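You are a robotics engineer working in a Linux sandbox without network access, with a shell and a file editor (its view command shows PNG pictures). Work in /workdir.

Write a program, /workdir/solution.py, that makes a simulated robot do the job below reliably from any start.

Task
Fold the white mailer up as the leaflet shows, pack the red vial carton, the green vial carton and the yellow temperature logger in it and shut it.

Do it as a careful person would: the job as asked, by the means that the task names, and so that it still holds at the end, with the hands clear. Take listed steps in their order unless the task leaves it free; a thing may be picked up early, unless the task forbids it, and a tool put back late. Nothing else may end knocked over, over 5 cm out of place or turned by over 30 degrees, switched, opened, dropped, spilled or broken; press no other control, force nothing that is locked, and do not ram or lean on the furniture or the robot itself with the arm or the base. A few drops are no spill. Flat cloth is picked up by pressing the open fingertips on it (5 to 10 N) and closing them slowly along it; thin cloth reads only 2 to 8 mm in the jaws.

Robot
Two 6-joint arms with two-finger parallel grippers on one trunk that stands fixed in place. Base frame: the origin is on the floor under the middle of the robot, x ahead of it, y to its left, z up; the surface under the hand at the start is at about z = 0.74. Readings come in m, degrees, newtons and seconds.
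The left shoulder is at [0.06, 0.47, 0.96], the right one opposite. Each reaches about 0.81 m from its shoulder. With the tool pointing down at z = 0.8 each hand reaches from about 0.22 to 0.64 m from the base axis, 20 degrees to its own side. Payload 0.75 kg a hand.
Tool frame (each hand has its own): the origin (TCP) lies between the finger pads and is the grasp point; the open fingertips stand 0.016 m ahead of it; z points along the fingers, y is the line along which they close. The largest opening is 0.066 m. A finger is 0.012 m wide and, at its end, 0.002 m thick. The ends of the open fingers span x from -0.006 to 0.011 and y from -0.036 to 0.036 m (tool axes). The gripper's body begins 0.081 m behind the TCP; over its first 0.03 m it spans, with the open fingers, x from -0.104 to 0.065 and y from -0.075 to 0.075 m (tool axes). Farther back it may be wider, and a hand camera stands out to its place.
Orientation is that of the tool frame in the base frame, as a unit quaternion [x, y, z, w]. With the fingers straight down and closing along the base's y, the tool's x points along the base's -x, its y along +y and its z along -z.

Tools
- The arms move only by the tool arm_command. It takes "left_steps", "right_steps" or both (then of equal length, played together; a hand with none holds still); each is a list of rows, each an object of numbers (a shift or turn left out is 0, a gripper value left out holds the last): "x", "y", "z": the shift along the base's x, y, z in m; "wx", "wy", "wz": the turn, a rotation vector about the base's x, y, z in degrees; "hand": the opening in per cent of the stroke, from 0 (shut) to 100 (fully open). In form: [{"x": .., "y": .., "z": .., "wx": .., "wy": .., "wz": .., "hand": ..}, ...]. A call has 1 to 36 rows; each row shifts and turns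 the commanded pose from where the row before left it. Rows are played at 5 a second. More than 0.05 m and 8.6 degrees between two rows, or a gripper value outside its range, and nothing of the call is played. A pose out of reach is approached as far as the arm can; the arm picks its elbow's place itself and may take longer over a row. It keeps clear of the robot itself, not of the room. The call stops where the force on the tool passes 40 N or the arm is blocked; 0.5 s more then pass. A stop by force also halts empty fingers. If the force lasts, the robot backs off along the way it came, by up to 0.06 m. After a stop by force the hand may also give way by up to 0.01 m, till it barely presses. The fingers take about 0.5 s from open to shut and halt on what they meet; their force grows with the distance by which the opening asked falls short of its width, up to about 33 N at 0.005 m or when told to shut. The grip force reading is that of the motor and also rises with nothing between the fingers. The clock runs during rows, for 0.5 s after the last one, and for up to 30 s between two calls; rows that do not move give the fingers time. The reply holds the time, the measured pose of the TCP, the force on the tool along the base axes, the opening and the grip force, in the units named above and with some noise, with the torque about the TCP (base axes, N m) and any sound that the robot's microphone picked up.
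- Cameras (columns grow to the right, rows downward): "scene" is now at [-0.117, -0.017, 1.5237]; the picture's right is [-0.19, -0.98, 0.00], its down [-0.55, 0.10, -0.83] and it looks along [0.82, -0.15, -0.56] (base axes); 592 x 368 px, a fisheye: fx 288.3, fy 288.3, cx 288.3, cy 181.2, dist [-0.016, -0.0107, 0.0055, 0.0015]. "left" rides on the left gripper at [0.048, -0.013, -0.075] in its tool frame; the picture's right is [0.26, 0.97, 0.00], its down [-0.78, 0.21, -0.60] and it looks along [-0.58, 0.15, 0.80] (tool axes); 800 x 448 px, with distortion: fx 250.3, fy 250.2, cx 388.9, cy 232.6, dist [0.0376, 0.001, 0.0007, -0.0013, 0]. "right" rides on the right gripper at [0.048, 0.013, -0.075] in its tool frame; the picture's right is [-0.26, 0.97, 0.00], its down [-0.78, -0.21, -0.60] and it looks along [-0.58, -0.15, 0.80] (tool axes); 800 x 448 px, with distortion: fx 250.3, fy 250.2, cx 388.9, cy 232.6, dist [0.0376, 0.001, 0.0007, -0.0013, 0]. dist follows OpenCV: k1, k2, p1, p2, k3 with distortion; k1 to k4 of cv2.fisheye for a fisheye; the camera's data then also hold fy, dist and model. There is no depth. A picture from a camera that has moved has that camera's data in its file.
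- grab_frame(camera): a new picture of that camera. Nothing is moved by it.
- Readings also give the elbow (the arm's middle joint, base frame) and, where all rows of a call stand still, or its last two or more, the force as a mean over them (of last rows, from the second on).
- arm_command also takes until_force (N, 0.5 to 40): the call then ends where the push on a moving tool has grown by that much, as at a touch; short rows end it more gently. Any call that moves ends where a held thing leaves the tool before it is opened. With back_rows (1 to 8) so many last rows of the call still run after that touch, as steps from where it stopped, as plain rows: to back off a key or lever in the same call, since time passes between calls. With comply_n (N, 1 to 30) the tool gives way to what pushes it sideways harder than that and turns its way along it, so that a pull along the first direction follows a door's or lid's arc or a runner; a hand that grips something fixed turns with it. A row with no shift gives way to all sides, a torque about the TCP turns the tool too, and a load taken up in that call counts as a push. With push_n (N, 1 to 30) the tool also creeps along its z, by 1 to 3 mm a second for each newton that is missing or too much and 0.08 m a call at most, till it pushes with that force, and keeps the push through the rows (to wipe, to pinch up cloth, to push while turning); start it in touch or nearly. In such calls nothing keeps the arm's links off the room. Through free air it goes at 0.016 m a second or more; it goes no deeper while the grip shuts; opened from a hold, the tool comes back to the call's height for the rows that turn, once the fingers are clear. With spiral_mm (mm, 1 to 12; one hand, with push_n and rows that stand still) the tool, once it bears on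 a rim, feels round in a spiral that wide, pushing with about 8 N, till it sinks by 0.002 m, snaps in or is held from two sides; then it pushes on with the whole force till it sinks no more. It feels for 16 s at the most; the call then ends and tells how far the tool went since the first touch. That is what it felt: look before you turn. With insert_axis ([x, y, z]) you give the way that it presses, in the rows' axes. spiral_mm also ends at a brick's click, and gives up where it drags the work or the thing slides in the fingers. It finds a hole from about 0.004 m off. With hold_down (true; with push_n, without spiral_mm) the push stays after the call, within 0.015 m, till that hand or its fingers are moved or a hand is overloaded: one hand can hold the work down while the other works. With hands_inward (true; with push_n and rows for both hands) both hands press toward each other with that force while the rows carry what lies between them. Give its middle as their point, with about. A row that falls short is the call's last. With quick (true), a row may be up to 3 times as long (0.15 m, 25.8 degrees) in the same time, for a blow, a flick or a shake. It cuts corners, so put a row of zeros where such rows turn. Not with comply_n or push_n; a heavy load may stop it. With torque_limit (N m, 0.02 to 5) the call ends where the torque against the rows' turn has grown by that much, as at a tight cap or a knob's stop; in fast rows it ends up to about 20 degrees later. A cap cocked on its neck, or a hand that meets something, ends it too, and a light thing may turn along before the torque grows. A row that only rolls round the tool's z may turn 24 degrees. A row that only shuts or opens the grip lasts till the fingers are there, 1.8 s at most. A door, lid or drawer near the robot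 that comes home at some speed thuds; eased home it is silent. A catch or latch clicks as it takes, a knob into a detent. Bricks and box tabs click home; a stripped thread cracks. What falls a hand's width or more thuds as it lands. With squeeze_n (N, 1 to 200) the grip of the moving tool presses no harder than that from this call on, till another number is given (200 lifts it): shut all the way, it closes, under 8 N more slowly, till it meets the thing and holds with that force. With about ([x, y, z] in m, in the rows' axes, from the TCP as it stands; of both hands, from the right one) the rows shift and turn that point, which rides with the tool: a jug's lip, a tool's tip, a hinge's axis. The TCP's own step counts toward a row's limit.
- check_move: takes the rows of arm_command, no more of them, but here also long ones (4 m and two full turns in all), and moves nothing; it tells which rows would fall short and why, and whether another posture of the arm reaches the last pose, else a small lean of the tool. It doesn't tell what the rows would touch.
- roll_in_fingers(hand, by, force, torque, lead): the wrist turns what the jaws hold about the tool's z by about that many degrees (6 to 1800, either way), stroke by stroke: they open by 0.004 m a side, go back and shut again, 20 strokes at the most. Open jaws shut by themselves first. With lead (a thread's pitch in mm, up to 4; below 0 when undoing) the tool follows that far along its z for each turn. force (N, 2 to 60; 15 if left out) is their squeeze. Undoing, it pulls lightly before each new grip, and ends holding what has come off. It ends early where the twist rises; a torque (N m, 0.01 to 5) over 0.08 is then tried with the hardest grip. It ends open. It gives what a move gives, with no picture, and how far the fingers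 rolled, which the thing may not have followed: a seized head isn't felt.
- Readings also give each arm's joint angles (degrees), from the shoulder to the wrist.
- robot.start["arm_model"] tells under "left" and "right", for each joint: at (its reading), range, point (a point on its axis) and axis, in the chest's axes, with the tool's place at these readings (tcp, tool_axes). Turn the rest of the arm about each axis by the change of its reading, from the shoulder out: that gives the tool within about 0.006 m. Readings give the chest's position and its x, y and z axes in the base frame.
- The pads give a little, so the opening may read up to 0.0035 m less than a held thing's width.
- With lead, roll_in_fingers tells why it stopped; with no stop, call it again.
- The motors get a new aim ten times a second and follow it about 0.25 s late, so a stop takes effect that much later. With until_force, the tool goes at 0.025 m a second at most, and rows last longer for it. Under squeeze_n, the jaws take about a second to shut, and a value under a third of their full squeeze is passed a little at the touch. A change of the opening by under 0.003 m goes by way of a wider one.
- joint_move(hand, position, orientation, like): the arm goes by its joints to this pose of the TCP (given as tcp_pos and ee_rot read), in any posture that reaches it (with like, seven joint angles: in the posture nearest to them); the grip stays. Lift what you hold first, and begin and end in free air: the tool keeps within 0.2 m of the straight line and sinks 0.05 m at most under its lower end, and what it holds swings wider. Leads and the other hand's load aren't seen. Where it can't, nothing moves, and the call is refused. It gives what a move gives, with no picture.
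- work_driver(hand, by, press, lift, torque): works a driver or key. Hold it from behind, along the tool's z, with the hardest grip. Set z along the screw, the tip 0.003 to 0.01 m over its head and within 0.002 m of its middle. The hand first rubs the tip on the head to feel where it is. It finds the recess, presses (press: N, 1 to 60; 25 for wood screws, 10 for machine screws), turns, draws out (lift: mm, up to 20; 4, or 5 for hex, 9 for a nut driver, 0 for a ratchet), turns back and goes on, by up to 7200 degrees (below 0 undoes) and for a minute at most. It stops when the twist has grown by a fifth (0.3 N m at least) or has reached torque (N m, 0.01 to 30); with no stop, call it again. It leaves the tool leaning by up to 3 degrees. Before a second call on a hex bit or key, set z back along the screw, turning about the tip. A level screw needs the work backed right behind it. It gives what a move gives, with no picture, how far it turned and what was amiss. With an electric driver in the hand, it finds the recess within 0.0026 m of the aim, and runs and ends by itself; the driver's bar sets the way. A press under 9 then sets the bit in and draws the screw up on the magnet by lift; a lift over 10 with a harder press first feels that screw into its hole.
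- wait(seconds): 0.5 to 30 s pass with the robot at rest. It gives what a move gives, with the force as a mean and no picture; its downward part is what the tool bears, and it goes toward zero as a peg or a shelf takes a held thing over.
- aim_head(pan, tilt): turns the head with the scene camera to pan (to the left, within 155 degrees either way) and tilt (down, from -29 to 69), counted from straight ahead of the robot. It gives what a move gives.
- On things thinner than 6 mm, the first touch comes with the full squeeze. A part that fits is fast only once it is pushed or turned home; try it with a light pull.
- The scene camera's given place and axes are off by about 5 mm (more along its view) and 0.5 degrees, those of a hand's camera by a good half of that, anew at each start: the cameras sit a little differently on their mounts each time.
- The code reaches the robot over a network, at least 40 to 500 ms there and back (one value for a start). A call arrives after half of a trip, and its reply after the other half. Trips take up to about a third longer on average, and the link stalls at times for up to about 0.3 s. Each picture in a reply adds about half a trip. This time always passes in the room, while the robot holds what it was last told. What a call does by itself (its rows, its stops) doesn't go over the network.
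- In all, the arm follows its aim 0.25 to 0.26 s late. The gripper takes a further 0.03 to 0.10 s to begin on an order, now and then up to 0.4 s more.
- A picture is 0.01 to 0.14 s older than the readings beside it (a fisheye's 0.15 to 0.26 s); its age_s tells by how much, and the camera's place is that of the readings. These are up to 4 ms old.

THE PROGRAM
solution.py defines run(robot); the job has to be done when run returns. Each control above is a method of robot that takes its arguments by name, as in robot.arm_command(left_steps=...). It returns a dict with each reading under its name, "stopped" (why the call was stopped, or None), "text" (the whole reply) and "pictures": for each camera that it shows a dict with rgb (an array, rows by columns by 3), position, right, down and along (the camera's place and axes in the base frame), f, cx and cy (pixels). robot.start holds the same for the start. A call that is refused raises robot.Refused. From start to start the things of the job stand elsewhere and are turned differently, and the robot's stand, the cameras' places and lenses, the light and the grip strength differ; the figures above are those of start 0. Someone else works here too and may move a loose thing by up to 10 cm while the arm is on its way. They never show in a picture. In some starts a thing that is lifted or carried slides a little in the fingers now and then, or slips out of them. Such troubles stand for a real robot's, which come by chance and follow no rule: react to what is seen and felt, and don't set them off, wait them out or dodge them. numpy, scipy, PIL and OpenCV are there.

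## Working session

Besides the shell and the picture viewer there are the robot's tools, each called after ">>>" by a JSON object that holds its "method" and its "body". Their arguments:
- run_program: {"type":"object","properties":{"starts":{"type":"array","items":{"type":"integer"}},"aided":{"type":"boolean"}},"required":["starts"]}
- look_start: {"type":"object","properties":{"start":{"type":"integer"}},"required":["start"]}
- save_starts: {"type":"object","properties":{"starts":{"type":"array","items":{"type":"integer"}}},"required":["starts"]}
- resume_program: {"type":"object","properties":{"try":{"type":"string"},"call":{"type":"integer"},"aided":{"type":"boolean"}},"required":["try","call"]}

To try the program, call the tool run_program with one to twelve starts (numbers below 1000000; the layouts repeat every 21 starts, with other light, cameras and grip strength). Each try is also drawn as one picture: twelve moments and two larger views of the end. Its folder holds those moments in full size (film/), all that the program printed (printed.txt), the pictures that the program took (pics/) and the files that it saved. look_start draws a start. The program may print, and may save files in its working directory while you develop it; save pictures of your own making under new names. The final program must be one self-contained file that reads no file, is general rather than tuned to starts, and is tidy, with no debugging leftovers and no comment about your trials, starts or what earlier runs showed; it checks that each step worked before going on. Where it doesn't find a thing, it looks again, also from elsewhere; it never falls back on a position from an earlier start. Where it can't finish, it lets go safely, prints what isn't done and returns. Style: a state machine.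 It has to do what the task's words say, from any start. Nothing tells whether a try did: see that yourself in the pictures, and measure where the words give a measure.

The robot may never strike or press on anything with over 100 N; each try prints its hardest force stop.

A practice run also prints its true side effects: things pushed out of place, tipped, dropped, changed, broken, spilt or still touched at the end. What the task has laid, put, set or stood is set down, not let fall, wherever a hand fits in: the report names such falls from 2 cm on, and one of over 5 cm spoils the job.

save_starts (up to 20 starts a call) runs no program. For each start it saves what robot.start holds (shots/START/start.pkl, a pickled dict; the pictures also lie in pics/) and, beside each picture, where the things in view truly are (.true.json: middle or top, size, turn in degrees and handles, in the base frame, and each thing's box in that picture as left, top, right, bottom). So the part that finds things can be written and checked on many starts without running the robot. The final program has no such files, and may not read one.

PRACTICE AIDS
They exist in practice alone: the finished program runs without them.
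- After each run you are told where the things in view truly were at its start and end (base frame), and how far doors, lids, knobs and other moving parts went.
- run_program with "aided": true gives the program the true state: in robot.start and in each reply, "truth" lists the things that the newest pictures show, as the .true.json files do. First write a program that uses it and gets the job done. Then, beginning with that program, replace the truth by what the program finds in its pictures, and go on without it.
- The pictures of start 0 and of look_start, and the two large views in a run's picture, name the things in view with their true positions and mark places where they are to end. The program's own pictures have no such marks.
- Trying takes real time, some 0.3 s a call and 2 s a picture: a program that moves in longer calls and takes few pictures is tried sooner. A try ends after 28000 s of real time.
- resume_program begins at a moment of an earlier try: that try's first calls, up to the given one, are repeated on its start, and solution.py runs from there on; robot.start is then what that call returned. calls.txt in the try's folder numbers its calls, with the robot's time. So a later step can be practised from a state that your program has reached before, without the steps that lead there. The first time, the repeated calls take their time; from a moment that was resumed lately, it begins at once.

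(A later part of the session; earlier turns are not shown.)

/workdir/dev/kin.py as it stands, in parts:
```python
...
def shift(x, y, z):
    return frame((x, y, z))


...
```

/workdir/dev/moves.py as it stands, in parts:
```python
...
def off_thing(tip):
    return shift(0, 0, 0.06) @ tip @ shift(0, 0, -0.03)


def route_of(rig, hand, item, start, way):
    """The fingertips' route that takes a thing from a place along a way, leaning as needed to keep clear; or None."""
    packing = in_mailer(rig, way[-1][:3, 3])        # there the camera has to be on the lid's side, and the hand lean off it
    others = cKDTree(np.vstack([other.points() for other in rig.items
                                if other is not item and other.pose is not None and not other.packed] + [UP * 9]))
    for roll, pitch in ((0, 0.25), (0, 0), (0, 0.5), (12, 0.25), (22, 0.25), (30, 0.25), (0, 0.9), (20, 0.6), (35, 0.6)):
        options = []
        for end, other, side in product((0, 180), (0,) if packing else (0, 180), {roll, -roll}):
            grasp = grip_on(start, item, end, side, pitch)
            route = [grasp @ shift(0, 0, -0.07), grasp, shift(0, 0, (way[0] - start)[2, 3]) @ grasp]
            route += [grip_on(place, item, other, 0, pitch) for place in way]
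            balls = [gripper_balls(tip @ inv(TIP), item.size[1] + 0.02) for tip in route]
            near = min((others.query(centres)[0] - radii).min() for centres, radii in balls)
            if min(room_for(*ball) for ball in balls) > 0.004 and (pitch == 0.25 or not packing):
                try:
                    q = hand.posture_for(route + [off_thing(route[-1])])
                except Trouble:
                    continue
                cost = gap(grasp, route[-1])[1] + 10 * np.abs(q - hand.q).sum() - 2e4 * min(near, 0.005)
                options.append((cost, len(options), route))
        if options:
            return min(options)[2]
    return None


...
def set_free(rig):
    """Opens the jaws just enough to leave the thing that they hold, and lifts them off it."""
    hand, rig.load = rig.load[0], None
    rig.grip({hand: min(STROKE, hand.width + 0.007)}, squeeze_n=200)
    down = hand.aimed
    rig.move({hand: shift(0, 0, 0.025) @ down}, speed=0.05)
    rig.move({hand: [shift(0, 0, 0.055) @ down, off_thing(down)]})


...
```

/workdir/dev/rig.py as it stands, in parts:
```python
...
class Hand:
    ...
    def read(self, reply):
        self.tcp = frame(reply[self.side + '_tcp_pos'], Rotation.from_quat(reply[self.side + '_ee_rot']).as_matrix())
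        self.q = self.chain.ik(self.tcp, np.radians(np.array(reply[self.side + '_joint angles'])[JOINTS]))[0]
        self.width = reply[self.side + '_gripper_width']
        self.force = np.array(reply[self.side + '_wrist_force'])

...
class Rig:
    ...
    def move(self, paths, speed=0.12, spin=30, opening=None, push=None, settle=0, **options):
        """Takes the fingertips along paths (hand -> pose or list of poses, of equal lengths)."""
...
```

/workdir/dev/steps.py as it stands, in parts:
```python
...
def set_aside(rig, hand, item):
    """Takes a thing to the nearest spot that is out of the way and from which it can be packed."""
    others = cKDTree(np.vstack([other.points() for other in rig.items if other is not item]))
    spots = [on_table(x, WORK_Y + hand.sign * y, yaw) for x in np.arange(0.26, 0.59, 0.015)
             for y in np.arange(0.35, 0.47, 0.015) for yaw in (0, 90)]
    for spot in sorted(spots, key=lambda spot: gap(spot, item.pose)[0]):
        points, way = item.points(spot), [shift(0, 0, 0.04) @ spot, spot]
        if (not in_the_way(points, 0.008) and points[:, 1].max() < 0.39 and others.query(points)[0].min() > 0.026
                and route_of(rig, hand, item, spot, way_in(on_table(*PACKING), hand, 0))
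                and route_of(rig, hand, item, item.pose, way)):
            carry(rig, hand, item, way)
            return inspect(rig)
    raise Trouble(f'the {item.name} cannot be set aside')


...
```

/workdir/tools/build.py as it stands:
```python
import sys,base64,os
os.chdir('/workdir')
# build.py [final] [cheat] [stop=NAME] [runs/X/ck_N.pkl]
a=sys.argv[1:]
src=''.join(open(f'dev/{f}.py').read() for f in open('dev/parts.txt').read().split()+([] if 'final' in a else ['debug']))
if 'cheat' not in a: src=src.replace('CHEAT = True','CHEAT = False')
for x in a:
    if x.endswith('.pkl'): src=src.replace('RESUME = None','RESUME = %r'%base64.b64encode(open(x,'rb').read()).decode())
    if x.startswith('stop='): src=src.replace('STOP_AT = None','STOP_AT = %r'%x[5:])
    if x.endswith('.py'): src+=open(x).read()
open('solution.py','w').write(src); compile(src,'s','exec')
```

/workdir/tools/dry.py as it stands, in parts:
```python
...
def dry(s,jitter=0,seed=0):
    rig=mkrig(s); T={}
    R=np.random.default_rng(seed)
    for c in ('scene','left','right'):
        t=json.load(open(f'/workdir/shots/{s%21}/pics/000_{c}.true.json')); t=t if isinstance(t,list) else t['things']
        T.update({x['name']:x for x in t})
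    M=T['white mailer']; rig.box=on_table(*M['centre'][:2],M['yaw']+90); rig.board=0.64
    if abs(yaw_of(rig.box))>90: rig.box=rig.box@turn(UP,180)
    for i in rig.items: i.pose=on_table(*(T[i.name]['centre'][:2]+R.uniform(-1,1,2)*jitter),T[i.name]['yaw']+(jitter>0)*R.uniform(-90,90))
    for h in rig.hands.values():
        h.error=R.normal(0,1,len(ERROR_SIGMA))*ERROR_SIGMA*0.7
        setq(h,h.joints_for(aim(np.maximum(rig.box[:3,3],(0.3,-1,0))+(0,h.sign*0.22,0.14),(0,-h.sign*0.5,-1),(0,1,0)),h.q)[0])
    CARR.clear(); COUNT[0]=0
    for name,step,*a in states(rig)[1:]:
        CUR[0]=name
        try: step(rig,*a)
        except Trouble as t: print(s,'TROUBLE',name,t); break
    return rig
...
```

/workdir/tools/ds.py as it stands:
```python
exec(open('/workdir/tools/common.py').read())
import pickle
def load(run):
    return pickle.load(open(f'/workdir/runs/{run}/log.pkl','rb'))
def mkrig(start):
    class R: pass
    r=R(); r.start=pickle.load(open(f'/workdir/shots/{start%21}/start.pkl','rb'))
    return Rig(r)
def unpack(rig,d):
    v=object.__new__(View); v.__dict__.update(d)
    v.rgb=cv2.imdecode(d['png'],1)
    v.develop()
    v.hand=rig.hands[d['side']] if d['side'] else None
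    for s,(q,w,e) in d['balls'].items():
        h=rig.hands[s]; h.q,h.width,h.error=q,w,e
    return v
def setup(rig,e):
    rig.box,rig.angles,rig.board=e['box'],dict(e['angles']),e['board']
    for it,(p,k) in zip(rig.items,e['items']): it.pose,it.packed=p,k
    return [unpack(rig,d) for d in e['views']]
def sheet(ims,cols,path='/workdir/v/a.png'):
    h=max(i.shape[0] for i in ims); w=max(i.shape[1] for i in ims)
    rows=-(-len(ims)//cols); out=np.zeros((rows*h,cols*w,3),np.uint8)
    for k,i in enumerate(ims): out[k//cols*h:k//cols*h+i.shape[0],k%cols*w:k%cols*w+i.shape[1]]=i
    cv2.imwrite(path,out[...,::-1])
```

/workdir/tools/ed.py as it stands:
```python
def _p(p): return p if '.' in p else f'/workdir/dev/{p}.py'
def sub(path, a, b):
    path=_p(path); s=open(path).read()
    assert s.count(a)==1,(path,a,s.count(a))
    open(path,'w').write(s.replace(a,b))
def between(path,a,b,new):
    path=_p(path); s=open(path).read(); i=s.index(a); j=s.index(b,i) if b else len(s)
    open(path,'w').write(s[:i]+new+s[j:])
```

```bash
cd /workdir; sed -i "s/except Trouble as t: print(s,'TROUBLE',name,t); break/except Trouble as t:\n            import traceback; print(s,'TROUBLE',name,t,[(f.name,f.lineno) for f in traceback.extract_tb(t.__traceback__)][1:],[(i.pose[:2,3],round(yaw_of(i.pose))) for i in rig.items],[np.degrees(h.q).round() for h in rig.hands.values()]); break/" tools/dry.py; python3 tools/dry.py 1,11 0.06; python3 -c "
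exec(open('tools/ds.py').read()); print(np.degrees(mkrig(0).left.chain.limits))"; sed -n 60,120p dev/kin.py
```

```text
1 TROUBLE back wall the left hand cannot reach [0.58 0.31 0.85] [('raise_wall', 184), ('clear_table', 125), ('set_aside', 109), ('carry', 41), ('carry', 507), ('set_free', 494), ('move', 355)] [(array([ 0.28, -0.4 ]), 90), (array([0.57, 0.21]), -93), (array([0.35, 0.28]), -72)] [array([15., 64., 34.,  5., 95., 16.]), array([-12.,   2., 139.,  65.,  76.,  44.])]
1 2s 37 y>0.28,-0.40,90
11 TROUBLE red carton the red vial carton cannot be set aside [('pack', 295), ('set_aside', 111)] [(array([ 0.36, -0.01]), 0), (array([ 0.36, -0.05]), 0), (array([0.16, 0.22]), 1)] [array([  7.,   1., 130.,  73.,  65.,  51.]), array([ -4.,   5., 131.,  69.,  73.,  50.])]
11 17s 409 y>0.41,-0.47,0 g>0.26,0.31,0
[[-175.  175.]
 [-104.   70.]
 [   2.  178.]
 [-175.  175.]
 [-105.  126.]
 [-175.  175.]]
def turn(axis, degrees, point=(0, 0, 0)):
    """The motion that turns about an axis through a point."""
    R = rotm(unit(axis) * np.radians(degrees))
    return frame(point - R @ np.asarray(point, float), R)


def shift(x, y, z):
    return frame((x, y, z))


def blend(A, B, t):
    R = rotm(t * rotv(B[:3, :3] @ A[:3, :3].T)) @ A[:3, :3]
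    return frame(A[:3, 3] + t * (B[:3, 3] - A[:3, 3]), R)


def gap(A, B):
    """Distance (m) and angle (degrees) between two poses."""
    return np.linalg.norm(A[:3, 3] - B[:3, 3]), np.degrees(np.linalg.norm(rotv(A[:3, :3] @ B[:3, :3].T)))


class Chain:
    """Kinematics of one arm, from the model that the robot reports."""

    def __init__(self, model, chest):
        self.at = np.radians(np.array(model['at'])[JOINTS])
        self.limits = np.radians(np.array(model['range'])[JOINTS])
        self.points = apply(chest, np.array(model['point'])[JOINTS])
        self.axes = np.array([chest[:3, :3] @ unit(model['axis'][j]) for j in JOINTS])
        self.tool = chest @ frame(model['tcp'], Rotation.from_matrix(np.array(model['tool_axes']).T).as_matrix())

    def links(self, q):
        """Tool pose, and a point on each joint's axis with that axis."""
        R, t, points, axes = np.eye(3), np.zeros(3), [], []
        for p, a, d in zip(self.points, self.axes, q - self.at):
            points.append(R @ p + t)
            axes.append(R @ a)
            R = R @ rotm(a * d)
            t = points[-1] - R @ p
        return frame(t, R) @ self.tool, np.array(points), np.array(axes)

    def fk(self, q):
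        return self.links(q)[0]

    def jacobian(self, q):
        T, points, axes = self.links(q)
        return T, np.vstack([np.cross(axes, T[:3, 3] - points).T, axes.T])

    def ik(self, target, q):
        """Joint angles nearest to q for a tool pose, and what is left of the error (m)."""
        scale = np.array([1, 1, 1, 0.2, 0.2, 0.2])
        for _ in range(60):
            T, J = self.jacobian(q)
            e = np.r_[target[:3, 3] - T[:3, 3], rotv(target[:3, :3] @ T[:3, :3].T)] * scale
            if np.linalg.norm(e) < 2e-5:
                break
            J = J * scale[:, None]
            d = np.linalg.solve(J.T @ J + (1e-6 + 0.01 * e @ e) * np.eye(6), J.T @ e)
            q = np.clip(q + d / max(1, np.abs(d).max() / 0.4), *self.limits.T)
        return q, np.linalg.norm(e)
```

```bash
cd /workdir; python3 - <<'E'
exec(open('/workdir/tools/ed.py').read())
sub('moves','''    return shift(0, 0, 0.06) @ tip @ shift(0, 0, -0.03)
''','''    """The way on which the fingers leave a thing that they have set down."""
    return [shift(0, 0, 0.025) @ tip, shift(0, 0, 0.045) @ tip, shift(0, 0, 0.055) @ tip @ shift(0, 0, -0.03)]
''')
sub('moves','route + [off_thing(route[-1])]','route + off_thing(route[-1])')
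sub('moves','''    down = hand.aimed
    rig.move({hand: shift(0, 0, 0.025) @ down}, speed=0.05)
    rig.move({hand: [shift(0, 0, 0.055) @ down, off_thing(down)]})
''','''    clear, *away = off_thing(hand.aimed)
    rig.move({hand: clear}, speed=0.05)
    rig.move({hand: away})
''')
sub('steps','np.arange(0.26, 0.59, 0.015)','np.arange(0.26, 0.58, 0.015)')
E
python3 tools/dry.py 1 0.06; python3 tools/build.py
```

```text
1 14s 469 y>0.28,-0.40,90 g>0.58,0.31,0 r>0.28,0.33,90
```

>>> {"method": "run_program", "body": {"starts": [0,1,2,3,4,5,6,7,8,9,10,11], "aided": true}}

```text
start 0: the program ran to its end; ended at 988 s after 719 calls; force stops 0; side effects: none; picture: runs/084_start0/film.png
truly, at the start (base frame, m): white mailer middle [0.323, -0.028, 0.741], turned -106.0 degrees; red vial carton middle [0.319, 0.277, 0.756], turned -115.0 degrees; white mailer inside top [0.327, -0.029, 0.743], turned -106.0 degrees; green vial carton middle [0.436, 0.258, 0.756], turned -93.0 degrees; yellow temperature logger middle [0.35, -0.436, 0.749], turned -130.0 degrees; white mailer left wall top middle [0.367, 0.126, 0.741], turned to 0.0 degrees (shut 90.0, open 0.0); white mailer left outer wall middle [0.358, 0.092, 0.741], turned to -0.0 degrees (shut 90.0, open 0.0); white mailer left front ear middle [0.274, 0.105, 0.741], turned to -0.0 degrees (shut 90.0, open 0.0); white mailer left inner wall middle [0.377, 0.159, 0.741], turned to 0.0 degrees (shut 90.0, open 0.0); white mailer right back ear middle [0.372, -0.16, 0.741], turned to 0.0 degrees (shut 90.0, open 0.0); white mailer right outer wall middle [0.288, -0.148, 0.741], turned to -0.0 degrees (shut 90.0, open 0.0); white mailer right wall top middle [0.278, -0.181, 0.741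], turned to 0.0 degrees (shut 90.0, open 0.0); white mailer left back ear middle [0.435, 0.058, 0.741], turned to 0.0 degrees (shut 90.0, open 0.0); white mailer right inner wall middle [0.269, -0.214, 0.741], turned to 0.0 degrees (shut 90.0, open 0.0); white mailer back wall middle [0.405, -0.051, 0.741], turned to -0.0 degrees (shut 90.0, open 0.0); white mailer front wall middle [0.241, -0.004, 0.741], turned to 0.0 degrees (shut 90.0, open 0.0)
truly, at the end (base frame, m): white mailer left wall top middle [0.362, 0.086, 0.804], turned to 93.1 degrees (shut 90.0, open 0.0); white mailer left outer wall middle [0.362, 0.089, 0.773], turned to 89.6 degrees (shut 90.0, open 0.0); white mailer right wall top middle [0.358, -0.095, 0.805], turned to 86.8 degrees (shut 90.0, open 0.0); white mailer left lid wing middle [0.363, 0.077, 0.779], turned to 90.3 degrees (shut 90.0, open 0.0); white mailer left inner wall middle [0.362, 0.082, 0.773], turned to 86.2 degrees (shut 90.0, open 0.0); white mailer right outer wall middle [0.358, -0.098, 0.773], turned to 89.6 degrees (shut 90.0, open 0.0); white mailer right lid wing middle [0.359, -0.087, 0.779], turned to 89.6 degrees (shut 90.0, open 0.0); white mailer right inner wall middle [0.358, -0.091, 0.774], turned to 92.6 degrees (shut 90.0, open 0.0); white mailer lid middle [0.36, -0.005, 0.803], turned to 91.1 degrees (shut 90.0, open 0.0); white mailer front wall middle [0.306, -0.004, 0.773], turned to 89.4 degrees (shut 90.0, open 0.0); white mailer back wall middle [0.413, -0.006, 0.773], turned to 90.9 degrees (shut 90.0, open 0.0); leaflet middle [0.715, -0.106, 0.873], turned -88.0 degrees
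truly, parts that move: white mailer left wall top turns from 90 (shut) to 0 (open) degrees: 0 at the start, -0.1 to 97.8 on the way, 93.1 at the end; white mailer left outer wall turns from 90 (shut) to 0 (open) degrees: -0 at the start, -0.1 to 90.4 on the way, 89.6 at the end; white mailer left front ear turns from 90 (shut) to 0 (open) degrees: -0 at the start, -78 to 172 on the way, 89.5 at the end; white mailer left inner wall turns from 90 (shut) to 0 (open) degrees: 0 at the start, -0.1 to 109.9 on the way, 86.2 at the end; white mailer right back ear turns from 90 (shut) to 0 (open) degrees: 0 at the start, -74.9 to 172 on the way, 89.5 at the end; white mailer right outer wall turns from 90 (shut) to 0 (open) degrees: -0 at the start, -2.1 to 90.3 on the way, 89.6 at the end; white mailer right wall top turns from 90 (shut) to 0 (open) degrees: 0 at the start, -0.3 to 98 on the way, 86.8 at the end; white mailer left back ear turns from 90 (shut) to 0 (open) degrees: 0 at the start, -74.9 to 172 on the way, 89.5 at the end
logger: the right hand cannot reach [ 0.3 -0.5  0.8]
@582 END shut 719 Ltop=93 Louter=90 Lfe=90 Linner=86 Rbe=90 Router=90 Rtop=87 Lbe=90 Rinner=93 back=91 front=89 Rfe=90 Rwing=90 lid=91 Lwing=90 tuck=88 cpu 43

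start 1: the program ran to its end; ended at 1060 s after 731 calls; force stops 1, the hardest at 40 N; side effects: none; picture: runs/084_start1/film.png
truly, at the start (base frame, m): white mailer middle [0.314, -0.061, 0.741], turned -99.0 degrees; red vial carton middle [0.312, 0.287, 0.756], turned -81.0 degrees; white mailer inside top [0.318, -0.062, 0.743], turned -99.0 degrees; green vial carton middle [0.515, 0.235, 0.756], turned -79.0 degrees; yellow temperature logger middle [0.285, -0.377, 0.749], turned -92.0 degrees; white mailer left wall top middle [0.34, 0.097, 0.741], turned to 0.0 degrees (shut 90.0, open 0.0); white mailer left inner wall middle [0.345, 0.131, 0.741], turned to 0.0 degrees (shut 90.0, open 0.0); white mailer left outer wall middle [0.334, 0.062, 0.741], turned to -0.0 degrees (shut 90.0, open 0.0); white mailer right back ear middle [0.379, -0.187, 0.741], turned to 0.0 degrees (shut 90.0, open 0.0); white mailer left front ear middle [0.249, 0.065, 0.741], turned to -0.0 degrees (shut 90.0, open 0.0); white mailer left back ear middle [0.415, 0.038, 0.741], turned to 0.0 degrees (shut 90.0, open 0.0); white mailer right lid wing middle [0.465, -0.192, 0.741], turned to 0.0 degrees (shut 90.0, open 0.0); white mailer right outer wall middle [0.294, -0.184, 0.741], turned to -0.0 degrees (shut 90.0, open 0.0); white mailer right wall top middle [0.288, -0.219, 0.741], turned to 0.0 degrees (shut 90.0, open 0.0); white mailer right inner wall middle [0.283, -0.253, 0.741], turned to 0.0 degrees (shut 90.0, open 0.0); white mailer back wall middle [0.399, -0.075, 0.741], turned to -0.0 degrees (shut 90.0, open 0.0)
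truly, at the end (base frame, m): white mailer left wall top middle [0.37, 0.079, 0.804], turned to 93.9 degrees (shut 90.0, open 0.0); white mailer left outer wall middle [0.37, 0.082, 0.773], turned to 89.6 degrees (shut 90.0, open 0.0); white mailer right wall top middle [0.365, -0.101, 0.804], turned to 90.8 degrees (shut 90.0, open 0.0); white mailer left lid wing middle [0.371, 0.071, 0.779], turned to 90.4 degrees (shut 90.0, open 0.0); white mailer left inner wall middle [0.37, 0.075, 0.773], turned to 85.4 degrees (shut 90.0, open 0.0); white mailer right outer wall middle [0.365, -0.105, 0.773], turned to 89.6 degrees (shut 90.0, open 0.0); white mailer right front ear middle [0.333, -0.1, 0.773], turned to 89.6 degrees (shut 90.0, open 0.0); white mailer right lid wing middle [0.366, -0.093, 0.779], turned to 89.4 degrees (shut 90.0, open 0.0); white mailer right inner wall middle [0.365, -0.098, 0.773], turned to 88.5 degrees (shut 90.0, open 0.0); white mailer lid middle [0.368, -0.011, 0.802], turned to 91.3 degrees (shut 90.0, open 0.0); white mailer tuck flap middle [0.316, -0.01, 0.772], turned to 88.1 degrees (shut 90.0, open 0.0); white mailer front wall middle [0.311, -0.01, 0.773], turned to 85.8 degrees (shut 90.0, open 0.0); white mailer back wall middle [0.421, -0.013, 0.773], turned to 91.2 degrees (shut 90.0, open 0.0)
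truly, parts that move: white mailer left wall top turns from 90 (shut) to 0 (open) degrees: 0 at the start, -0.1 to 98.1 on the way, 93.9 at the end; white mailer left inner wall turns from 90 (shut) to 0 (open) degrees: 0 at the start, -0.1 to 109 on the way, 85.4 at the end; white mailer left outer wall turns from 90 (shut) to 0 (open) degrees: -0 at the start, -0.1 to 90.3 on the way, 89.6 at the end; white mailer right back ear turns from 90 (shut) to 0 (open) degrees: 0 at the start, -77.9 to 172 on the way, 89.5 at the end; white mailer left front ear turns from 90 (shut) to 0 (open) degrees: -0 at the start, -77.9 to 172 on the way, 89.6 at the end; white mailer left back ear turns from 90 (shut) to 0 (open) degrees: 0 at the start, -77.9 to 172 on the way, 89.5 at the end; white mailer right lid wing turns from 90 (shut) to 0 (open) degrees: 0 at the start, -6.2 to 172 on the way, 89.4 at the end; white mailer right outer wall turns from 90 (shut) to 0 (open) degrees: -0 at the start, -1.8 to 90.3 on the way, 89.6 at the end
back wall: stopped in row 8 (right hand): the force on the tool passed its limit at 40 N
@120 END shut 731 Ltop=94 Linner=85 Louter=90 Rbe=90 Lfe=90 Lbe=90 Rwing=89 Router=90 Rtop=91 Rinner=88 back=91 lid=91 Rfe=90 tuck=88 front=86 Lwing=90 cpu 44

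start 2: the program ran to its end; ended at 1145 s after 792 calls; force stops 1, the hardest at 44 N; side effects: none; picture: runs/084_start2/film.png
truly, at the start (base frame, m): white mailer middle [0.325, -0.025, 0.741], turned -123.0 degrees; red vial carton middle [0.332, 0.299, 0.756], turned -112.0 degrees; white mailer inside top [0.328, -0.027, 0.743], turned -123.0 degrees; green vial carton middle [0.528, 0.233, 0.756], turned -91.0 degrees; yellow temperature logger middle [0.394, -0.39, 0.749], turned -57.0 degrees; white mailer left front ear middle [0.316, 0.116, 0.741], turned to -0.0 degrees (shut 90.0, open 0.0); white mailer left outer wall middle [0.393, 0.08, 0.741], turned to -0.0 degrees (shut 90.0, open 0.0); white mailer left wall top middle [0.412, 0.109, 0.741], turned to 0.0 degrees (shut 90.0, open 0.0); white mailer left inner wall middle [0.43, 0.138, 0.741], turned to 0.0 degrees (shut 90.0, open 0.0); white mailer right back ear middle [0.334, -0.166, 0.741], turned to 0.0 degrees (shut 90.0, open 0.0); white mailer back wall middle [0.397, -0.072, 0.741], turned to -0.0 degrees (shut 90.0, open 0.0); white mailer front wall middle [0.253, 0.021, 0.741], turned to 0.0 degrees (shut 90.0, open 0.0); white mailer right outer wall middle [0.257, -0.13, 0.741], turned to -0.0 degrees (shut 90.0, open 0.0); white mailer right wall top middle [0.238, -0.159, 0.741], turned to 0.0 degrees (shut 90.0, open 0.0); white mailer right lid wing middle [0.41, -0.206, 0.741], turned to 0.0 degrees (shut 90.0, open 0.0); white mailer left back ear middle [0.457, 0.025, 0.741], turned to 0.0 degrees (shut 90.0, open 0.0)
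truly, at the end (base frame, m): white mailer left wall top middle [0.361, 0.084, 0.804], turned to 94.0 degrees (shut 90.0, open 0.0); white mailer left outer wall middle [0.361, 0.087, 0.773], turned to 89.6 degrees (shut 90.0, open 0.0); white mailer left lid wing middle [0.363, 0.076, 0.779], turned to 90.3 degrees (shut 90.0, open 0.0); white mailer left inner wall middle [0.361, 0.08, 0.773], turned to 85.3 degrees (shut 90.0, open 0.0); white mailer right wall top middle [0.361, -0.096, 0.804], turned to 92.5 degrees (shut 90.0, open 0.0); white mailer right outer wall middle [0.361, -0.1, 0.773], turned to 89.6 degrees (shut 90.0, open 0.0); white mailer right inner wall middle [0.361, -0.092, 0.773], turned to 86.9 degrees (shut 90.0, open 0.0); white mailer right lid wing middle [0.364, -0.088, 0.779], turned to 89.9 degrees (shut 90.0, open 0.0); white mailer lid middle [0.363, -0.006, 0.802], turned to 92.6 degrees (shut 90.0, open 0.0); white mailer back wall middle [0.415, -0.006, 0.773], turned to 89.9 degrees (shut 90.0, open 0.0); white mailer front wall middle [0.307, -0.006, 0.773], turned to 90.4 degrees (shut 90.0, open 0.0)
truly, parts that move: white mailer left front ear turns from 90 (shut) to 0 (open) degrees: -0 at the start, -78.3 to 172 on the way, 89.5 at the end; white mailer left outer wall turns from 90 (shut) to 0 (open) degrees: -0 at the start, -0.1 to 90.4 on the way, 89.6 at the end; white mailer left wall top turns from 90 (shut) to 0 (open) degrees: 0 at the start, -0.1 to 98.8 on the way, 94 at the end; white mailer left inner wall turns from 90 (shut) to 0 (open) degrees: 0 at the start, -0.1 to 110.3 on the way, 85.3 at the end; white mailer right back ear turns from 90 (shut) to 0 (open) degrees: 0 at the start, -74.3 to 172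 on the way, 89.5 at the end; white mailer back wall turns from 90 (shut) to 0 (open) degrees: -0 at the start, -0 to 161.8 on the way, 89.9 at the end; white mailer front wall turns from 90 (shut) to 0 (open) degrees: 0 at the start, 0 to 163.1 on the way, 90.4 at the end; white mailer right outer wall turns from 90 (shut) to 0 (open) degrees: -0 at the start, -2.1 to 90.4 on the way, 89.6 at the end
back wall: the mailer does not slide to its place
@96 logger: stopped in row 2 (right hand): the force on the tool passed its limit at 44 N
@654 END shut 792 Lfe=90 Louter=90 Ltop=94 Linner=85 Rbe=90 back=90 front=90 Router=90 Rtop=92 Rwing=90 Lbe=90 lid=93 Rinner=87 tuck=87 Lwing=90 Rfe=90 cpu 50

start 3: the program ran to its end; ended at 1148 s after 784 calls; force stops 0; side effects: none; picture: runs/084_start3/film.png
truly, at the start (base frame, m): white mailer middle [0.262, 0.038, 0.741], turned -75.0 degrees; red vial carton middle [0.341, 0.275, 0.756], turned -66.0 degrees; white mailer inside top [0.266, 0.039, 0.743], turned -75.0 degrees; green vial carton middle [0.426, 0.287, 0.756], turned -53.0 degrees; yellow temperature logger middle [0.354, -0.345, 0.749], turned -96.0 degrees; white mailer left lid wing middle [0.4, 0.182, 0.741], turned to 0.0 degrees (shut 90.0, open 0.0); white mailer right outer wall middle [0.293, -0.083, 0.741], turned to -0.0 degrees (shut 90.0, open 0.0); white mailer left back ear middle [0.315, 0.169, 0.741], turned to 0.0 degrees (shut 90.0, open 0.0); white mailer right wall top middle [0.302, -0.117, 0.741], turned to 0.0 degrees (shut 90.0, open 0.0); white mailer right front ear middle [0.209, -0.093, 0.741], turned to -0.0 degrees (shut 90.0, open 0.0); white mailer right inner wall middle [0.31, -0.15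, 0.741], turned to 0.0 degrees (shut 90.0, open 0.0); white mailer right back ear middle [0.372, -0.051, 0.741], turned to 0.0 degrees (shut 90.0, open 0.0); white mailer left inner wall middle [0.213, 0.226, 0.741], turned to 0.0 degrees (shut 90.0, open 0.0); white mailer left wall top middle [0.222, 0.193, 0.741], turned to 0.0 degrees (shut 90.0, open 0.0); white mailer left outer wall middle [0.231, 0.159, 0.741], turned to -0.0 degrees (shut 90.0, open 0.0); white mailer front wall middle [0.179, 0.017, 0.741], turned to 0.0 degrees (shut 90.0, open 0.0)
truly, at the end (base frame, m): white mailer left wall top middle [0.352, 0.074, 0.805], turned to 89.7 degrees (shut 90.0, open 0.0); white mailer left outer wall middle [0.352, 0.077, 0.773], turned to 89.6 degrees (shut 90.0, open 0.0); white mailer right wall top middle [0.355, -0.107, 0.805], turned to 88.1 degrees (shut 90.0, open 0.0); white mailer left lid wing middle [0.355, 0.065, 0.782], turned to 90.6 degrees (shut 90.0, open 0.0); white mailer left inner wall middle [0.352, 0.07, 0.774], turned to 89.7 degrees (shut 90.0, open 0.0); white mailer right outer wall middle [0.355, -0.11, 0.773], turned to 89.6 degrees (shut 90.0, open 0.0); white mailer right lid wing middle [0.357, -0.098, 0.782], turned to 90.2 degrees (shut 90.0, open 0.0); white mailer right inner wall middle [0.354, -0.103, 0.774], turned to 91.2 degrees (shut 90.0, open 0.0); white mailer lid middle [0.356, -0.016, 0.805], turned to 91.2 degrees (shut 90.0, open 0.0); white mailer tuck flap middle [0.303, -0.017, 0.777], turned to 88.3 degrees (shut 90.0, open 0.0); white mailer back wall middle [0.408, -0.015, 0.773], turned to 88.4 degrees (shut 90.0, open 0.0); white mailer front wall middle [0.3, -0.017, 0.773], turned to 91.0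 degrees (shut 90.0, open 0.0)
truly, parts that move: white mailer left lid wing turns from 90 (shut) to 0 (open) degrees: 0 at the start, -13.4 to 172 on the way, 90.6 at the end; white mailer right outer wall turns from 90 (shut) to 0 (open) degrees: -0 at the start, -1.8 to 90.3 on the way, 89.6 at the end; white mailer left back ear turns from 90 (shut) to 0 (open) degrees: 0 at the start, -74.8 to 172 on the way, 89.5 at the end; white mailer right wall top turns from 90 (shut) to 0 (open) degrees: 0 at the start, -0.6 to 98.1 on the way, 88.1 at the end; white mailer right front ear turns from 90 (shut) to 0 (open) degrees: -0 at the start, -77.5 to 172 on the way, 89.5 at the end; white mailer right inner wall turns from 90 (shut) to 0 (open) degrees: 0 at the start, -0.6 to 108.5 on the way, 91.2 at the end; white mailer right back ear turns from 90 (shut) to 0 (open) degrees: 0 at the start, -74.8 to 172 on the way, 89.5 at the end; white mailer left inner wall turns from 90 (shut) to 0 (open) degrees: 0 at the start, -0.1 to 109.4 on the way, 89.7 at the end
back wall: the yellow temperature logger is not held properly
@65 END shut 784 Lwing=91 Router=90 Lbe=90 Rtop=88 Rfe=90 Rinner=91 Rbe=90 Linner=90 Ltop=90 Louter=90 front=91 lid=91 back=88 tuck=88 Rwing=90 Lfe=90 cpu 48

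start 4: the program ran to its end; ended at 982 s after 758 calls; force stops 0; side effects: none; picture: runs/084_start4/film.png
truly, at the start (base frame, m): white mailer middle [0.333, -0.034, 0.741], turned -121.0 degrees; red vial carton middle [0.332, 0.261, 0.756], turned -115.0 degrees; white mailer inside top [0.336, -0.036, 0.743], turned -121.0 degrees; green vial carton middle [0.44, 0.279, 0.756], turned -54.0 degrees; yellow temperature logger middle [0.31, -0.356, 0.749], turned -87.0 degrees; white mailer left inner wall middle [0.432, 0.133, 0.741], turned to 0.0 degrees (shut 90.0, open 0.0); white mailer left wall top middle [0.415, 0.103, 0.741], turned to 0.0 degrees (shut 90.0, open 0.0); white mailer left front ear middle [0.319, 0.107, 0.741], turned to -0.0 degrees (shut 90.0, open 0.0); white mailer left outer wall middle [0.397, 0.073, 0.741], turned to -0.0 degrees (shut 90.0, open 0.0); white mailer right back ear middle [0.347, -0.175, 0.741], turned to 0.0 degrees (shut 90.0, open 0.0); white mailer right outer wall middle [0.269, -0.141, 0.741], turned to -0.0 degrees (shut 90.0, open 0.0); white mailer back wall middle [0.407, -0.078, 0.741], turned to -0.0 degrees (shut 90.0, open 0.0); white mailer right wall top middle [0.251, -0.171, 0.741], turned to 0.0 degrees (shut 90.0, open 0.0); white mailer right inner wall middle [0.234, -0.201, 0.741], turned to 0.0 degrees (shut 90.0, open 0.0); white mailer right lid wing middle [0.425, -0.211, 0.741], turned to 0.0 degrees (shut 90.0, open 0.0); white mailer left back ear middle [0.463, 0.021, 0.741], turned to 0.0 degrees (shut 90.0, open 0.0)
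truly, at the end (base frame, m): white mailer left wall top middle [0.358, 0.074, 0.804], turned to 93.1 degrees (shut 90.0, open 0.0); white mailer left outer wall middle [0.358, 0.078, 0.773], turned to 89.6 degrees (shut 90.0, open 0.0); white mailer right wall top middle [0.355, -0.106, 0.804], turned to 91.0 degrees (shut 90.0, open 0.0); white mailer left lid wing middle [0.359, 0.066, 0.779], turned to 89.4 degrees (shut 90.0, open 0.0); white mailer left inner wall middle [0.358, 0.071, 0.773], turned to 86.2 degrees (shut 90.0, open 0.0); white mailer right outer wall middle [0.355, -0.109, 0.773], turned to 89.6 degrees (shut 90.0, open 0.0); white mailer right lid wing middle [0.357, -0.098, 0.779], turned to 89.6 degrees (shut 90.0, open 0.0); white mailer right inner wall middle [0.355, -0.102, 0.773], turned to 88.4 degrees (shut 90.0, open 0.0); white mailer lid middle [0.357, -0.016, 0.802], turned to 91.3 degrees (shut 90.0, open 0.0); white mailer front wall middle [0.302, -0.015, 0.773], turned to 89.1 degrees (shut 90.0, open 0.0); white mailer back wall middle [0.41, -0.017, 0.773], turned to 91.2 degrees (shut 90.0, open 0.0)
truly, parts that move: white mailer left inner wall turns from 90 (shut) to 0 (open) degrees: 0 at the start, -0.1 to 110 on the way, 86.2 at the end; white mailer left wall top turns from 90 (shut) to 0 (open) degrees: 0 at the start, -0.2 to 98.7 on the way, 93.1 at the end; white mailer left front ear turns from 90 (shut) to 0 (open) degrees: -0 at the start, -78.2 to 172 on the way, 89.5 at the end; white mailer left outer wall turns from 90 (shut) to 0 (open) degrees: -0 at the start, -0.1 to 90.4 on the way, 89.6 at the end; white mailer right back ear turns from 90 (shut) to 0 (open) degrees: 0 at the start, -77 to 172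 on the way, 89.5 at the end; white mailer right outer wall turns from 90 (shut) to 0 (open) degrees: -0 at the start, -1.6 to 90.3 on the way, 89.6 at the end; white mailer back wall turns from 90 (shut) to 0 (open) degrees: -0 at the start, -0 to 162.4 on the way, 91.2 at the end; white mailer right wall top turns from 90 (shut) to 0 (open) degrees: 0 at the start, -0.1 to 98.5 on the way, 91 at the end
green carton: the fingers do not get round the green vial carton
@650 END shut 758 Linner=86 Ltop=93 Lfe=90 Louter=90 Rbe=90 Router=90 back=91 Rtop=91 Rinner=88 Rwing=90 Lbe=90 front=89 lid=91 Lwing=89 tuck=88 Rfe=90 cpu 44

start 5: the program ran to its end; ended at 1061 s after 719 calls; force stops 0; side effects: none; picture: runs/084_start5/film.png
truly, at the start (base frame, m): white mailer middle [0.332, -0.025, 0.741], turned -112.0 degrees; red vial carton middle [0.313, 0.259, 0.756], turned -118.0 degrees; white mailer inside top [0.336, -0.027, 0.743], turned -112.0 degrees; green vial carton middle [0.524, 0.234, 0.756], turned -89.0 degrees; yellow temperature logger middle [0.484, -0.469, 0.749], turned -127.0 degrees; white mailer left front ear middle [0.296, 0.111, 0.741], turned to -0.0 degrees (shut 90.0, open 0.0); white mailer left outer wall middle [0.379, 0.091, 0.741], turned to -0.0 degrees (shut 90.0, open 0.0); white mailer left wall top middle [0.391, 0.123, 0.741], turned to 0.0 degrees (shut 90.0, open 0.0); white mailer left inner wall middle [0.404, 0.155, 0.741], turned to 0.0 degrees (shut 90.0, open 0.0); white mailer front wall middle [0.253, 0.006, 0.741], turned to 0.0 degrees (shut 90.0, open 0.0); white mailer left back ear middle [0.453, 0.049, 0.741], turned to 0.0 degrees (shut 90.0, open 0.0); white mailer back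 wall middle [0.412, -0.057, 0.741], turned to -0.0 degrees (shut 90.0, open 0.0); white mailer right outer wall middle [0.286, -0.142, 0.741], turned to -0.0 degrees (shut 90.0, open 0.0); white mailer right front ear middle [0.212, -0.1, 0.741], turned to -0.0 degrees (shut 90.0, open 0.0); white mailer right wall top middle [0.273, -0.174, 0.741], turned to 0.0 degrees (shut 90.0, open 0.0); white mailer right inner wall middle [0.261, -0.206, 0.741], turned to 0.0 degrees (shut 90.0, open 0.0)
truly, at the end (base frame, m): white mailer middle [0.359, -0.008, 0.741], turned -90.0 degrees; red vial carton middle [0.252, 0.311, 0.756], turned -180.0 degrees; white mailer inside top [0.363, -0.008, 0.743], turned -90.0 degrees; green vial carton middle [0.523, 0.314, 0.756], turned -180.0 degrees; yellow temperature logger middle [0.484, -0.469, 0.749], turned -127.0 degrees; white mailer left lid wing middle [0.438, 0.074, 0.856], turned to 90.6 degrees (shut 90.0, open 0.0); white mailer left wall top middle [0.358, 0.082, 0.805], turned to 80.6 degrees (shut 90.0, open 0.0); white mailer left outer wall middle [0.358, 0.085, 0.773], turned to 89.6 degrees (shut 90.0, open 0.0); white mailer left inner wall middle [0.358, 0.078, 0.775], turned to 98.6 degrees (shut 90.0, open 0.0); white mailer tuck flap middle [0.491, -0.007, 0.899], turned to 56.7 degrees (shut 90.0, open 0.0); white mailer lid middle [0.453, -0.008, 0.838], turned to -50.8 degrees (shut 90.0, open 0.0); white mailer back wall middle [0.413, -0.008, 0.773], turned to 90.1 degrees (shut 90.0, open 0.0); white mailer front wall middle [0.305, -0.008, 0.773], turned to 90.1 degrees (shut 90.0, open 0.0); leaflet middle [0.75, -0.194, 0.873], turned -89.0 degrees; white mailer right lid wing middle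 [0.439, -0.089, 0.856], turned to 91.3 degrees (shut 90.0, open 0.0); white mailer right wall top middle [0.359, -0.098, 0.804], turned to 93.5 degrees (shut 90.0, open 0.0)
truly, parts that move: white mailer left front ear turns from 90 (shut) to 0 (open) degrees: -0 at the start, -78.5 to 172 on the way, 89.5 at the end; white mailer left outer wall turns from 90 (shut) to 0 (open) degrees: -0 at the start, -0.1 to 90.3 on the way, 89.6 at the end; white mailer left wall top turns from 90 (shut) to 0 (open) degrees: 0 at the start, -0.1 to 97.9 on the way, 80.6 at the end; white mailer left inner wall turns from 90 (shut) to 0 (open) degrees: 0 at the start, -0.1 to 108.9 on the way, 98.6 at the end; white mailer front wall turns from 90 (shut) to 0 (open) degrees: 0 at the start, 0 to 163.1 on the way, 90.1 at the end; white mailer left back ear turns from 90 (shut) to 0 (open) degrees: 0 at the start, -77.8 to 172 on the way, 89.5 at the end; white mailer back wall turns from 90 (shut) to 0 (open) degrees: -0 at the start, -0 to 162.9 on the way, 90.1 at the end; white mailer right outer wall turns from 90 (shut) to 0 (open) degrees: -0 at the start, -0.9 to 90.4 on the way, 89.6 at the end
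logger: the yellow temperature logger is not seen clearly
@608 logger: the yellow temperature logger is not seen clearly
@635 logger: the yellow temperature logger is not seen clearly
@662 logger: the yellow temperature logger is not seen clearly
@688 logger: the yellow temperature logger is not seen clearly
not done: logger, green carton, red carton, shut
END logger 719 Lfe=90 Louter=90 Ltop=81 Linner=99 front=90 Lbe=90 back=90 Router=90 Rfe=90 Rtop=94 Rinner=86 Rbe=90 Rwing=91 Lwing=91 lid=-51 tuck=57 cpu 49

start 6: the program ran to its end; ended at 964 s after 668 calls; force stops 5, the hardest at 56 N; side effects: none; picture: runs/084_start6/film.png
truly, at the start (base frame, m): white mailer middle [0.28, -0.041, 0.741], turned -117.0 degrees; red vial carton middle [0.276, 0.232, 0.756], turned -112.0 degrees; white mailer inside top [0.284, -0.043, 0.743], turned -117.0 degrees; green vial carton middle [0.493, 0.25, 0.756], turned -73.0 degrees; yellow temperature logger middle [0.226, -0.434, 0.749], turned -82.0 degrees; white mailer right lid wing middle [0.384, -0.211, 0.741], turned to 0.0 degrees (shut 90.0, open 0.0); white mailer right back ear middle [0.304, -0.18, 0.741], turned to 0.0 degrees (shut 90.0, open 0.0); white mailer lid middle [0.431, -0.117, 0.741], turned to -0.0 degrees (shut 90.0, open 0.0); white mailer left wall top middle [0.352, 0.102, 0.741], turned to 0.0 degrees (shut 90.0, open 0.0); white mailer left outer wall middle [0.336, 0.071, 0.741], turned to -0.0 degrees (shut 90.0, open 0.0); white mailer left inner wall middle [0.367, 0.132, 0.741], turned to 0.0 degrees (shut 90.0, open 0.0); white mailer tuck flap middle [0.503, -0.153, 0.741], turned to -0.0 degrees (shut 90.0, open 0.0); white mailer left front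 ear middle [0.256, 0.098, 0.741], turned to -0.0 degrees (shut 90.0, open 0.0); white mailer back wall middle [0.357, -0.08, 0.741], turned to -0.0 degrees (shut 90.0, open 0.0); white mailer left back ear middle [0.406, 0.023, 0.741], turned to 0.0 degrees (shut 90.0, open 0.0); white mailer right outer wall middle [0.224, -0.153, 0.741], turned to -0.0 degrees (shut 90.0, open 0.0)
truly, at the end (base frame, m): white mailer middle [0.365, -0.011, 0.741], turned -90.0 degrees; red vial carton middle [0.256, 0.305, 0.756], turned -180.0 degrees; white mailer inside top [0.369, -0.011, 0.743], turned -90.0 degrees; green vial carton middle [0.524, 0.31, 0.756], turned 0.0 degrees; yellow temperature logger middle [0.226, -0.434, 0.749], turned -82.0 degrees; white mailer left lid wing middle [0.443, 0.07, 0.858], turned to 90.9 degrees (shut 90.0, open 0.0); white mailer left wall top middle [0.365, 0.079, 0.804], turned to 94.6 degrees (shut 90.0, open 0.0); white mailer left outer wall middle [0.365, 0.082, 0.773], turned to 89.6 degrees (shut 90.0, open 0.0); white mailer left inner wall middle [0.365, 0.075, 0.773], turned to 84.7 degrees (shut 90.0, open 0.0); white mailer tuck flap middle [0.49, -0.011, 0.906], turned to 57.9 degrees (shut 90.0, open 0.0); white mailer lid middle [0.459, -0.011, 0.842], turned to -42.2 degrees (shut 90.0, open 0.0); white mailer right front ear middle [0.333, -0.102, 0.773], turned to 89.4 degrees (shut 90.0, open 0.0); white mailer right wall top middle [0.365, -0.102, 0.804], turned to 92.7 degrees (shut 90.0, open 0.0); white mailer right outer wall middle [0.365, -0.105, 0.773], turned to 89.5 degrees (shut 90.0, open 0.0); white mailer right inner wall middle [0.365, -0.098, 0.773], turned to 86.6 degrees (shut 90.0, open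 0.0); white mailer back wall middle [0.42, -0.011, 0.773], turned to 87.2 degrees (shut 90.0, open 0.0)
truly, parts that move: white mailer right lid wing turns from 90 (shut) to 0 (open) degrees: 0 at the start, -2.2 to 172 on the way, 90.8 at the end; white mailer right back ear turns from 90 (shut) to 0 (open) degrees: 0 at the start, -75 to 172 on the way, 89.4 at the end; white mailer lid turns from 90 (shut) to 0 (open) degrees: -0 at the start, -90.9 to 1.8 on the way, -42.2 at the end; white mailer left wall top turns from 90 (shut) to 0 (open) degrees: 0 at the start, -0.2 to 97.6 on the way, 94.6 at the end; white mailer left outer wall turns from 90 (shut) to 0 (open) degrees: -0 at the start, -0.1 to 90.3 on the way, 89.6 at the end; white mailer left inner wall turns from 90 (shut) to 0 (open) degrees: 0 at the start, -0.1 to 109.8 on the way, 84.7 at the end; white mailer tuck flap turns from 90 (shut) to 0 (open) degrees: -0 at the start, -1.4 to 122.2 on the way, 57.9 at the end; white mailer left front ear turns from 90 (shut) to 0 (open) degrees: -0 at the start, -78.2 to 172 on the way, 89.4 at the end
logger: stopped in row 2 (right hand): the force on the tool passed its limit at 56 N
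@590 logger: stopped in row 2 (right hand): the force on the tool passed its limit at 56 N
@609 logger: stopped in row 3 (right hand): the force on the tool passed its limit at 50 N
@627 logger: stopped in row 3 (right hand): the force on the tool passed its limit at 44 N
@645 logger: stopped in row 3 (right hand): the force on the tool passed its limit at 45 N
not done: logger, green carton, red carton, shut
END logger 668 Rwing=91 Rbe=89 lid=-42 Ltop=95 Louter=90 Linner=85 tuck=58 Lfe=89 back=87 Lbe=90 Router=90 Rinner=87 Lwing=91 front=86 Rfe=89 Rtop=93 cpu 46

start 7: the program ran to its end; ended at 977 s after 709 calls; force stops 0; side effects: none; picture: runs/084_start7/film.png
truly, at the start (base frame, m): white mailer middle [0.334, -0.002, 0.741], turned -116.0 degrees; red vial carton middle [0.332, 0.228, 0.756], turned -109.0 degrees; white mailer inside top [0.338, -0.004, 0.743], turned -116.0 degrees; green vial carton middle [0.523, 0.23, 0.756], turned -52.0 degrees; yellow temperature logger middle [0.251, -0.326, 0.749], turned -82.0 degrees; white mailer right back ear middle [0.36, -0.141, 0.741], turned to 0.0 degrees (shut 90.0, open 0.0); white mailer right lid wing middle [0.441, -0.171, 0.741], turned to 0.0 degrees (shut 90.0, open 0.0); white mailer left inner wall middle [0.42, 0.172, 0.741], turned to 0.0 degrees (shut 90.0, open 0.0); white mailer left wall top middle [0.405, 0.142, 0.741], turned to 0.0 degrees (shut 90.0, open 0.0); white mailer right outer wall middle [0.279, -0.114, 0.741], turned to -0.0 degrees (shut 90.0, open 0.0); white mailer right wall top middle [0.264, -0.146, 0.741], turned to 0.0 degrees (shut 90.0, open 0.0); white mailer right inner wall middle [0.249, -0.176, 0.741], turned to 0.0 degrees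 (shut 90.0, open 0.0); white mailer back wall middle [0.411, -0.04, 0.741], turned to -0.0 degrees (shut 90.0, open 0.0); white mailer left outer wall middle [0.389, 0.11, 0.741], turned to -0.0 degrees (shut 90.0, open 0.0); white mailer left front ear middle [0.309, 0.137, 0.741], turned to -0.0 degrees (shut 90.0, open 0.0); white mailer lid middle [0.487, -0.076, 0.741], turned to -0.0 degrees (shut 90.0, open 0.0)
truly, at the end (base frame, m): white mailer middle [0.364, 0.002, 0.741], turned -84.0 degrees; red vial carton middle [0.253, 0.311, 0.756], turned 180.0 degrees; white mailer inside top [0.368, 0.003, 0.743], turned -84.0 degrees; green vial carton middle [0.525, 0.312, 0.756], turned -1.0 degrees; yellow temperature logger middle [0.257, -0.402, 0.749], turned -1.0 degrees; white mailer left wall top middle [0.354, 0.092, 0.805], turned to 87.7 degrees (shut 90.0, open 0.0); white mailer lid middle [0.448, 0.012, 0.846], turned to -37.6 degrees (shut 90.0, open 0.0); white mailer front wall middle [0.31, -0.004, 0.773], turned to 90.1 degrees (shut 90.0, open 0.0); white mailer left inner wall middle [0.354, 0.088, 0.774], turned to 91.7 degrees (shut 90.0, open 0.0); white mailer left outer wall middle [0.353, 0.095, 0.773], turned to 89.6 degrees (shut 90.0, open 0.0); white mailer back wall middle [0.417, 0.008, 0.773], turned to 90.5 degrees (shut 90.0, open 0.0); white mailer left front ear middle [0.324, 0.088, 0.772], turned to 89.5 degrees (shut 90.0, open 0.0); white mailer left back ear middle [0.383, 0.095, 0.771], turned to 89.5 degrees (shut 90.0, open 0.0); white mailer left lid wing middle [0.435, 0.116, 0.847], turned to 4.1 degrees (shut 90.0, open 0.0); white mailer right wall top middle [0.374, -0.088, 0.805], turned to 86.3 degrees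 (shut 90.0, open 0.0); white mailer tuck flap middle [0.472, 0.014, 0.915], turned to 53.2 degrees (shut 90.0, open 0.0)
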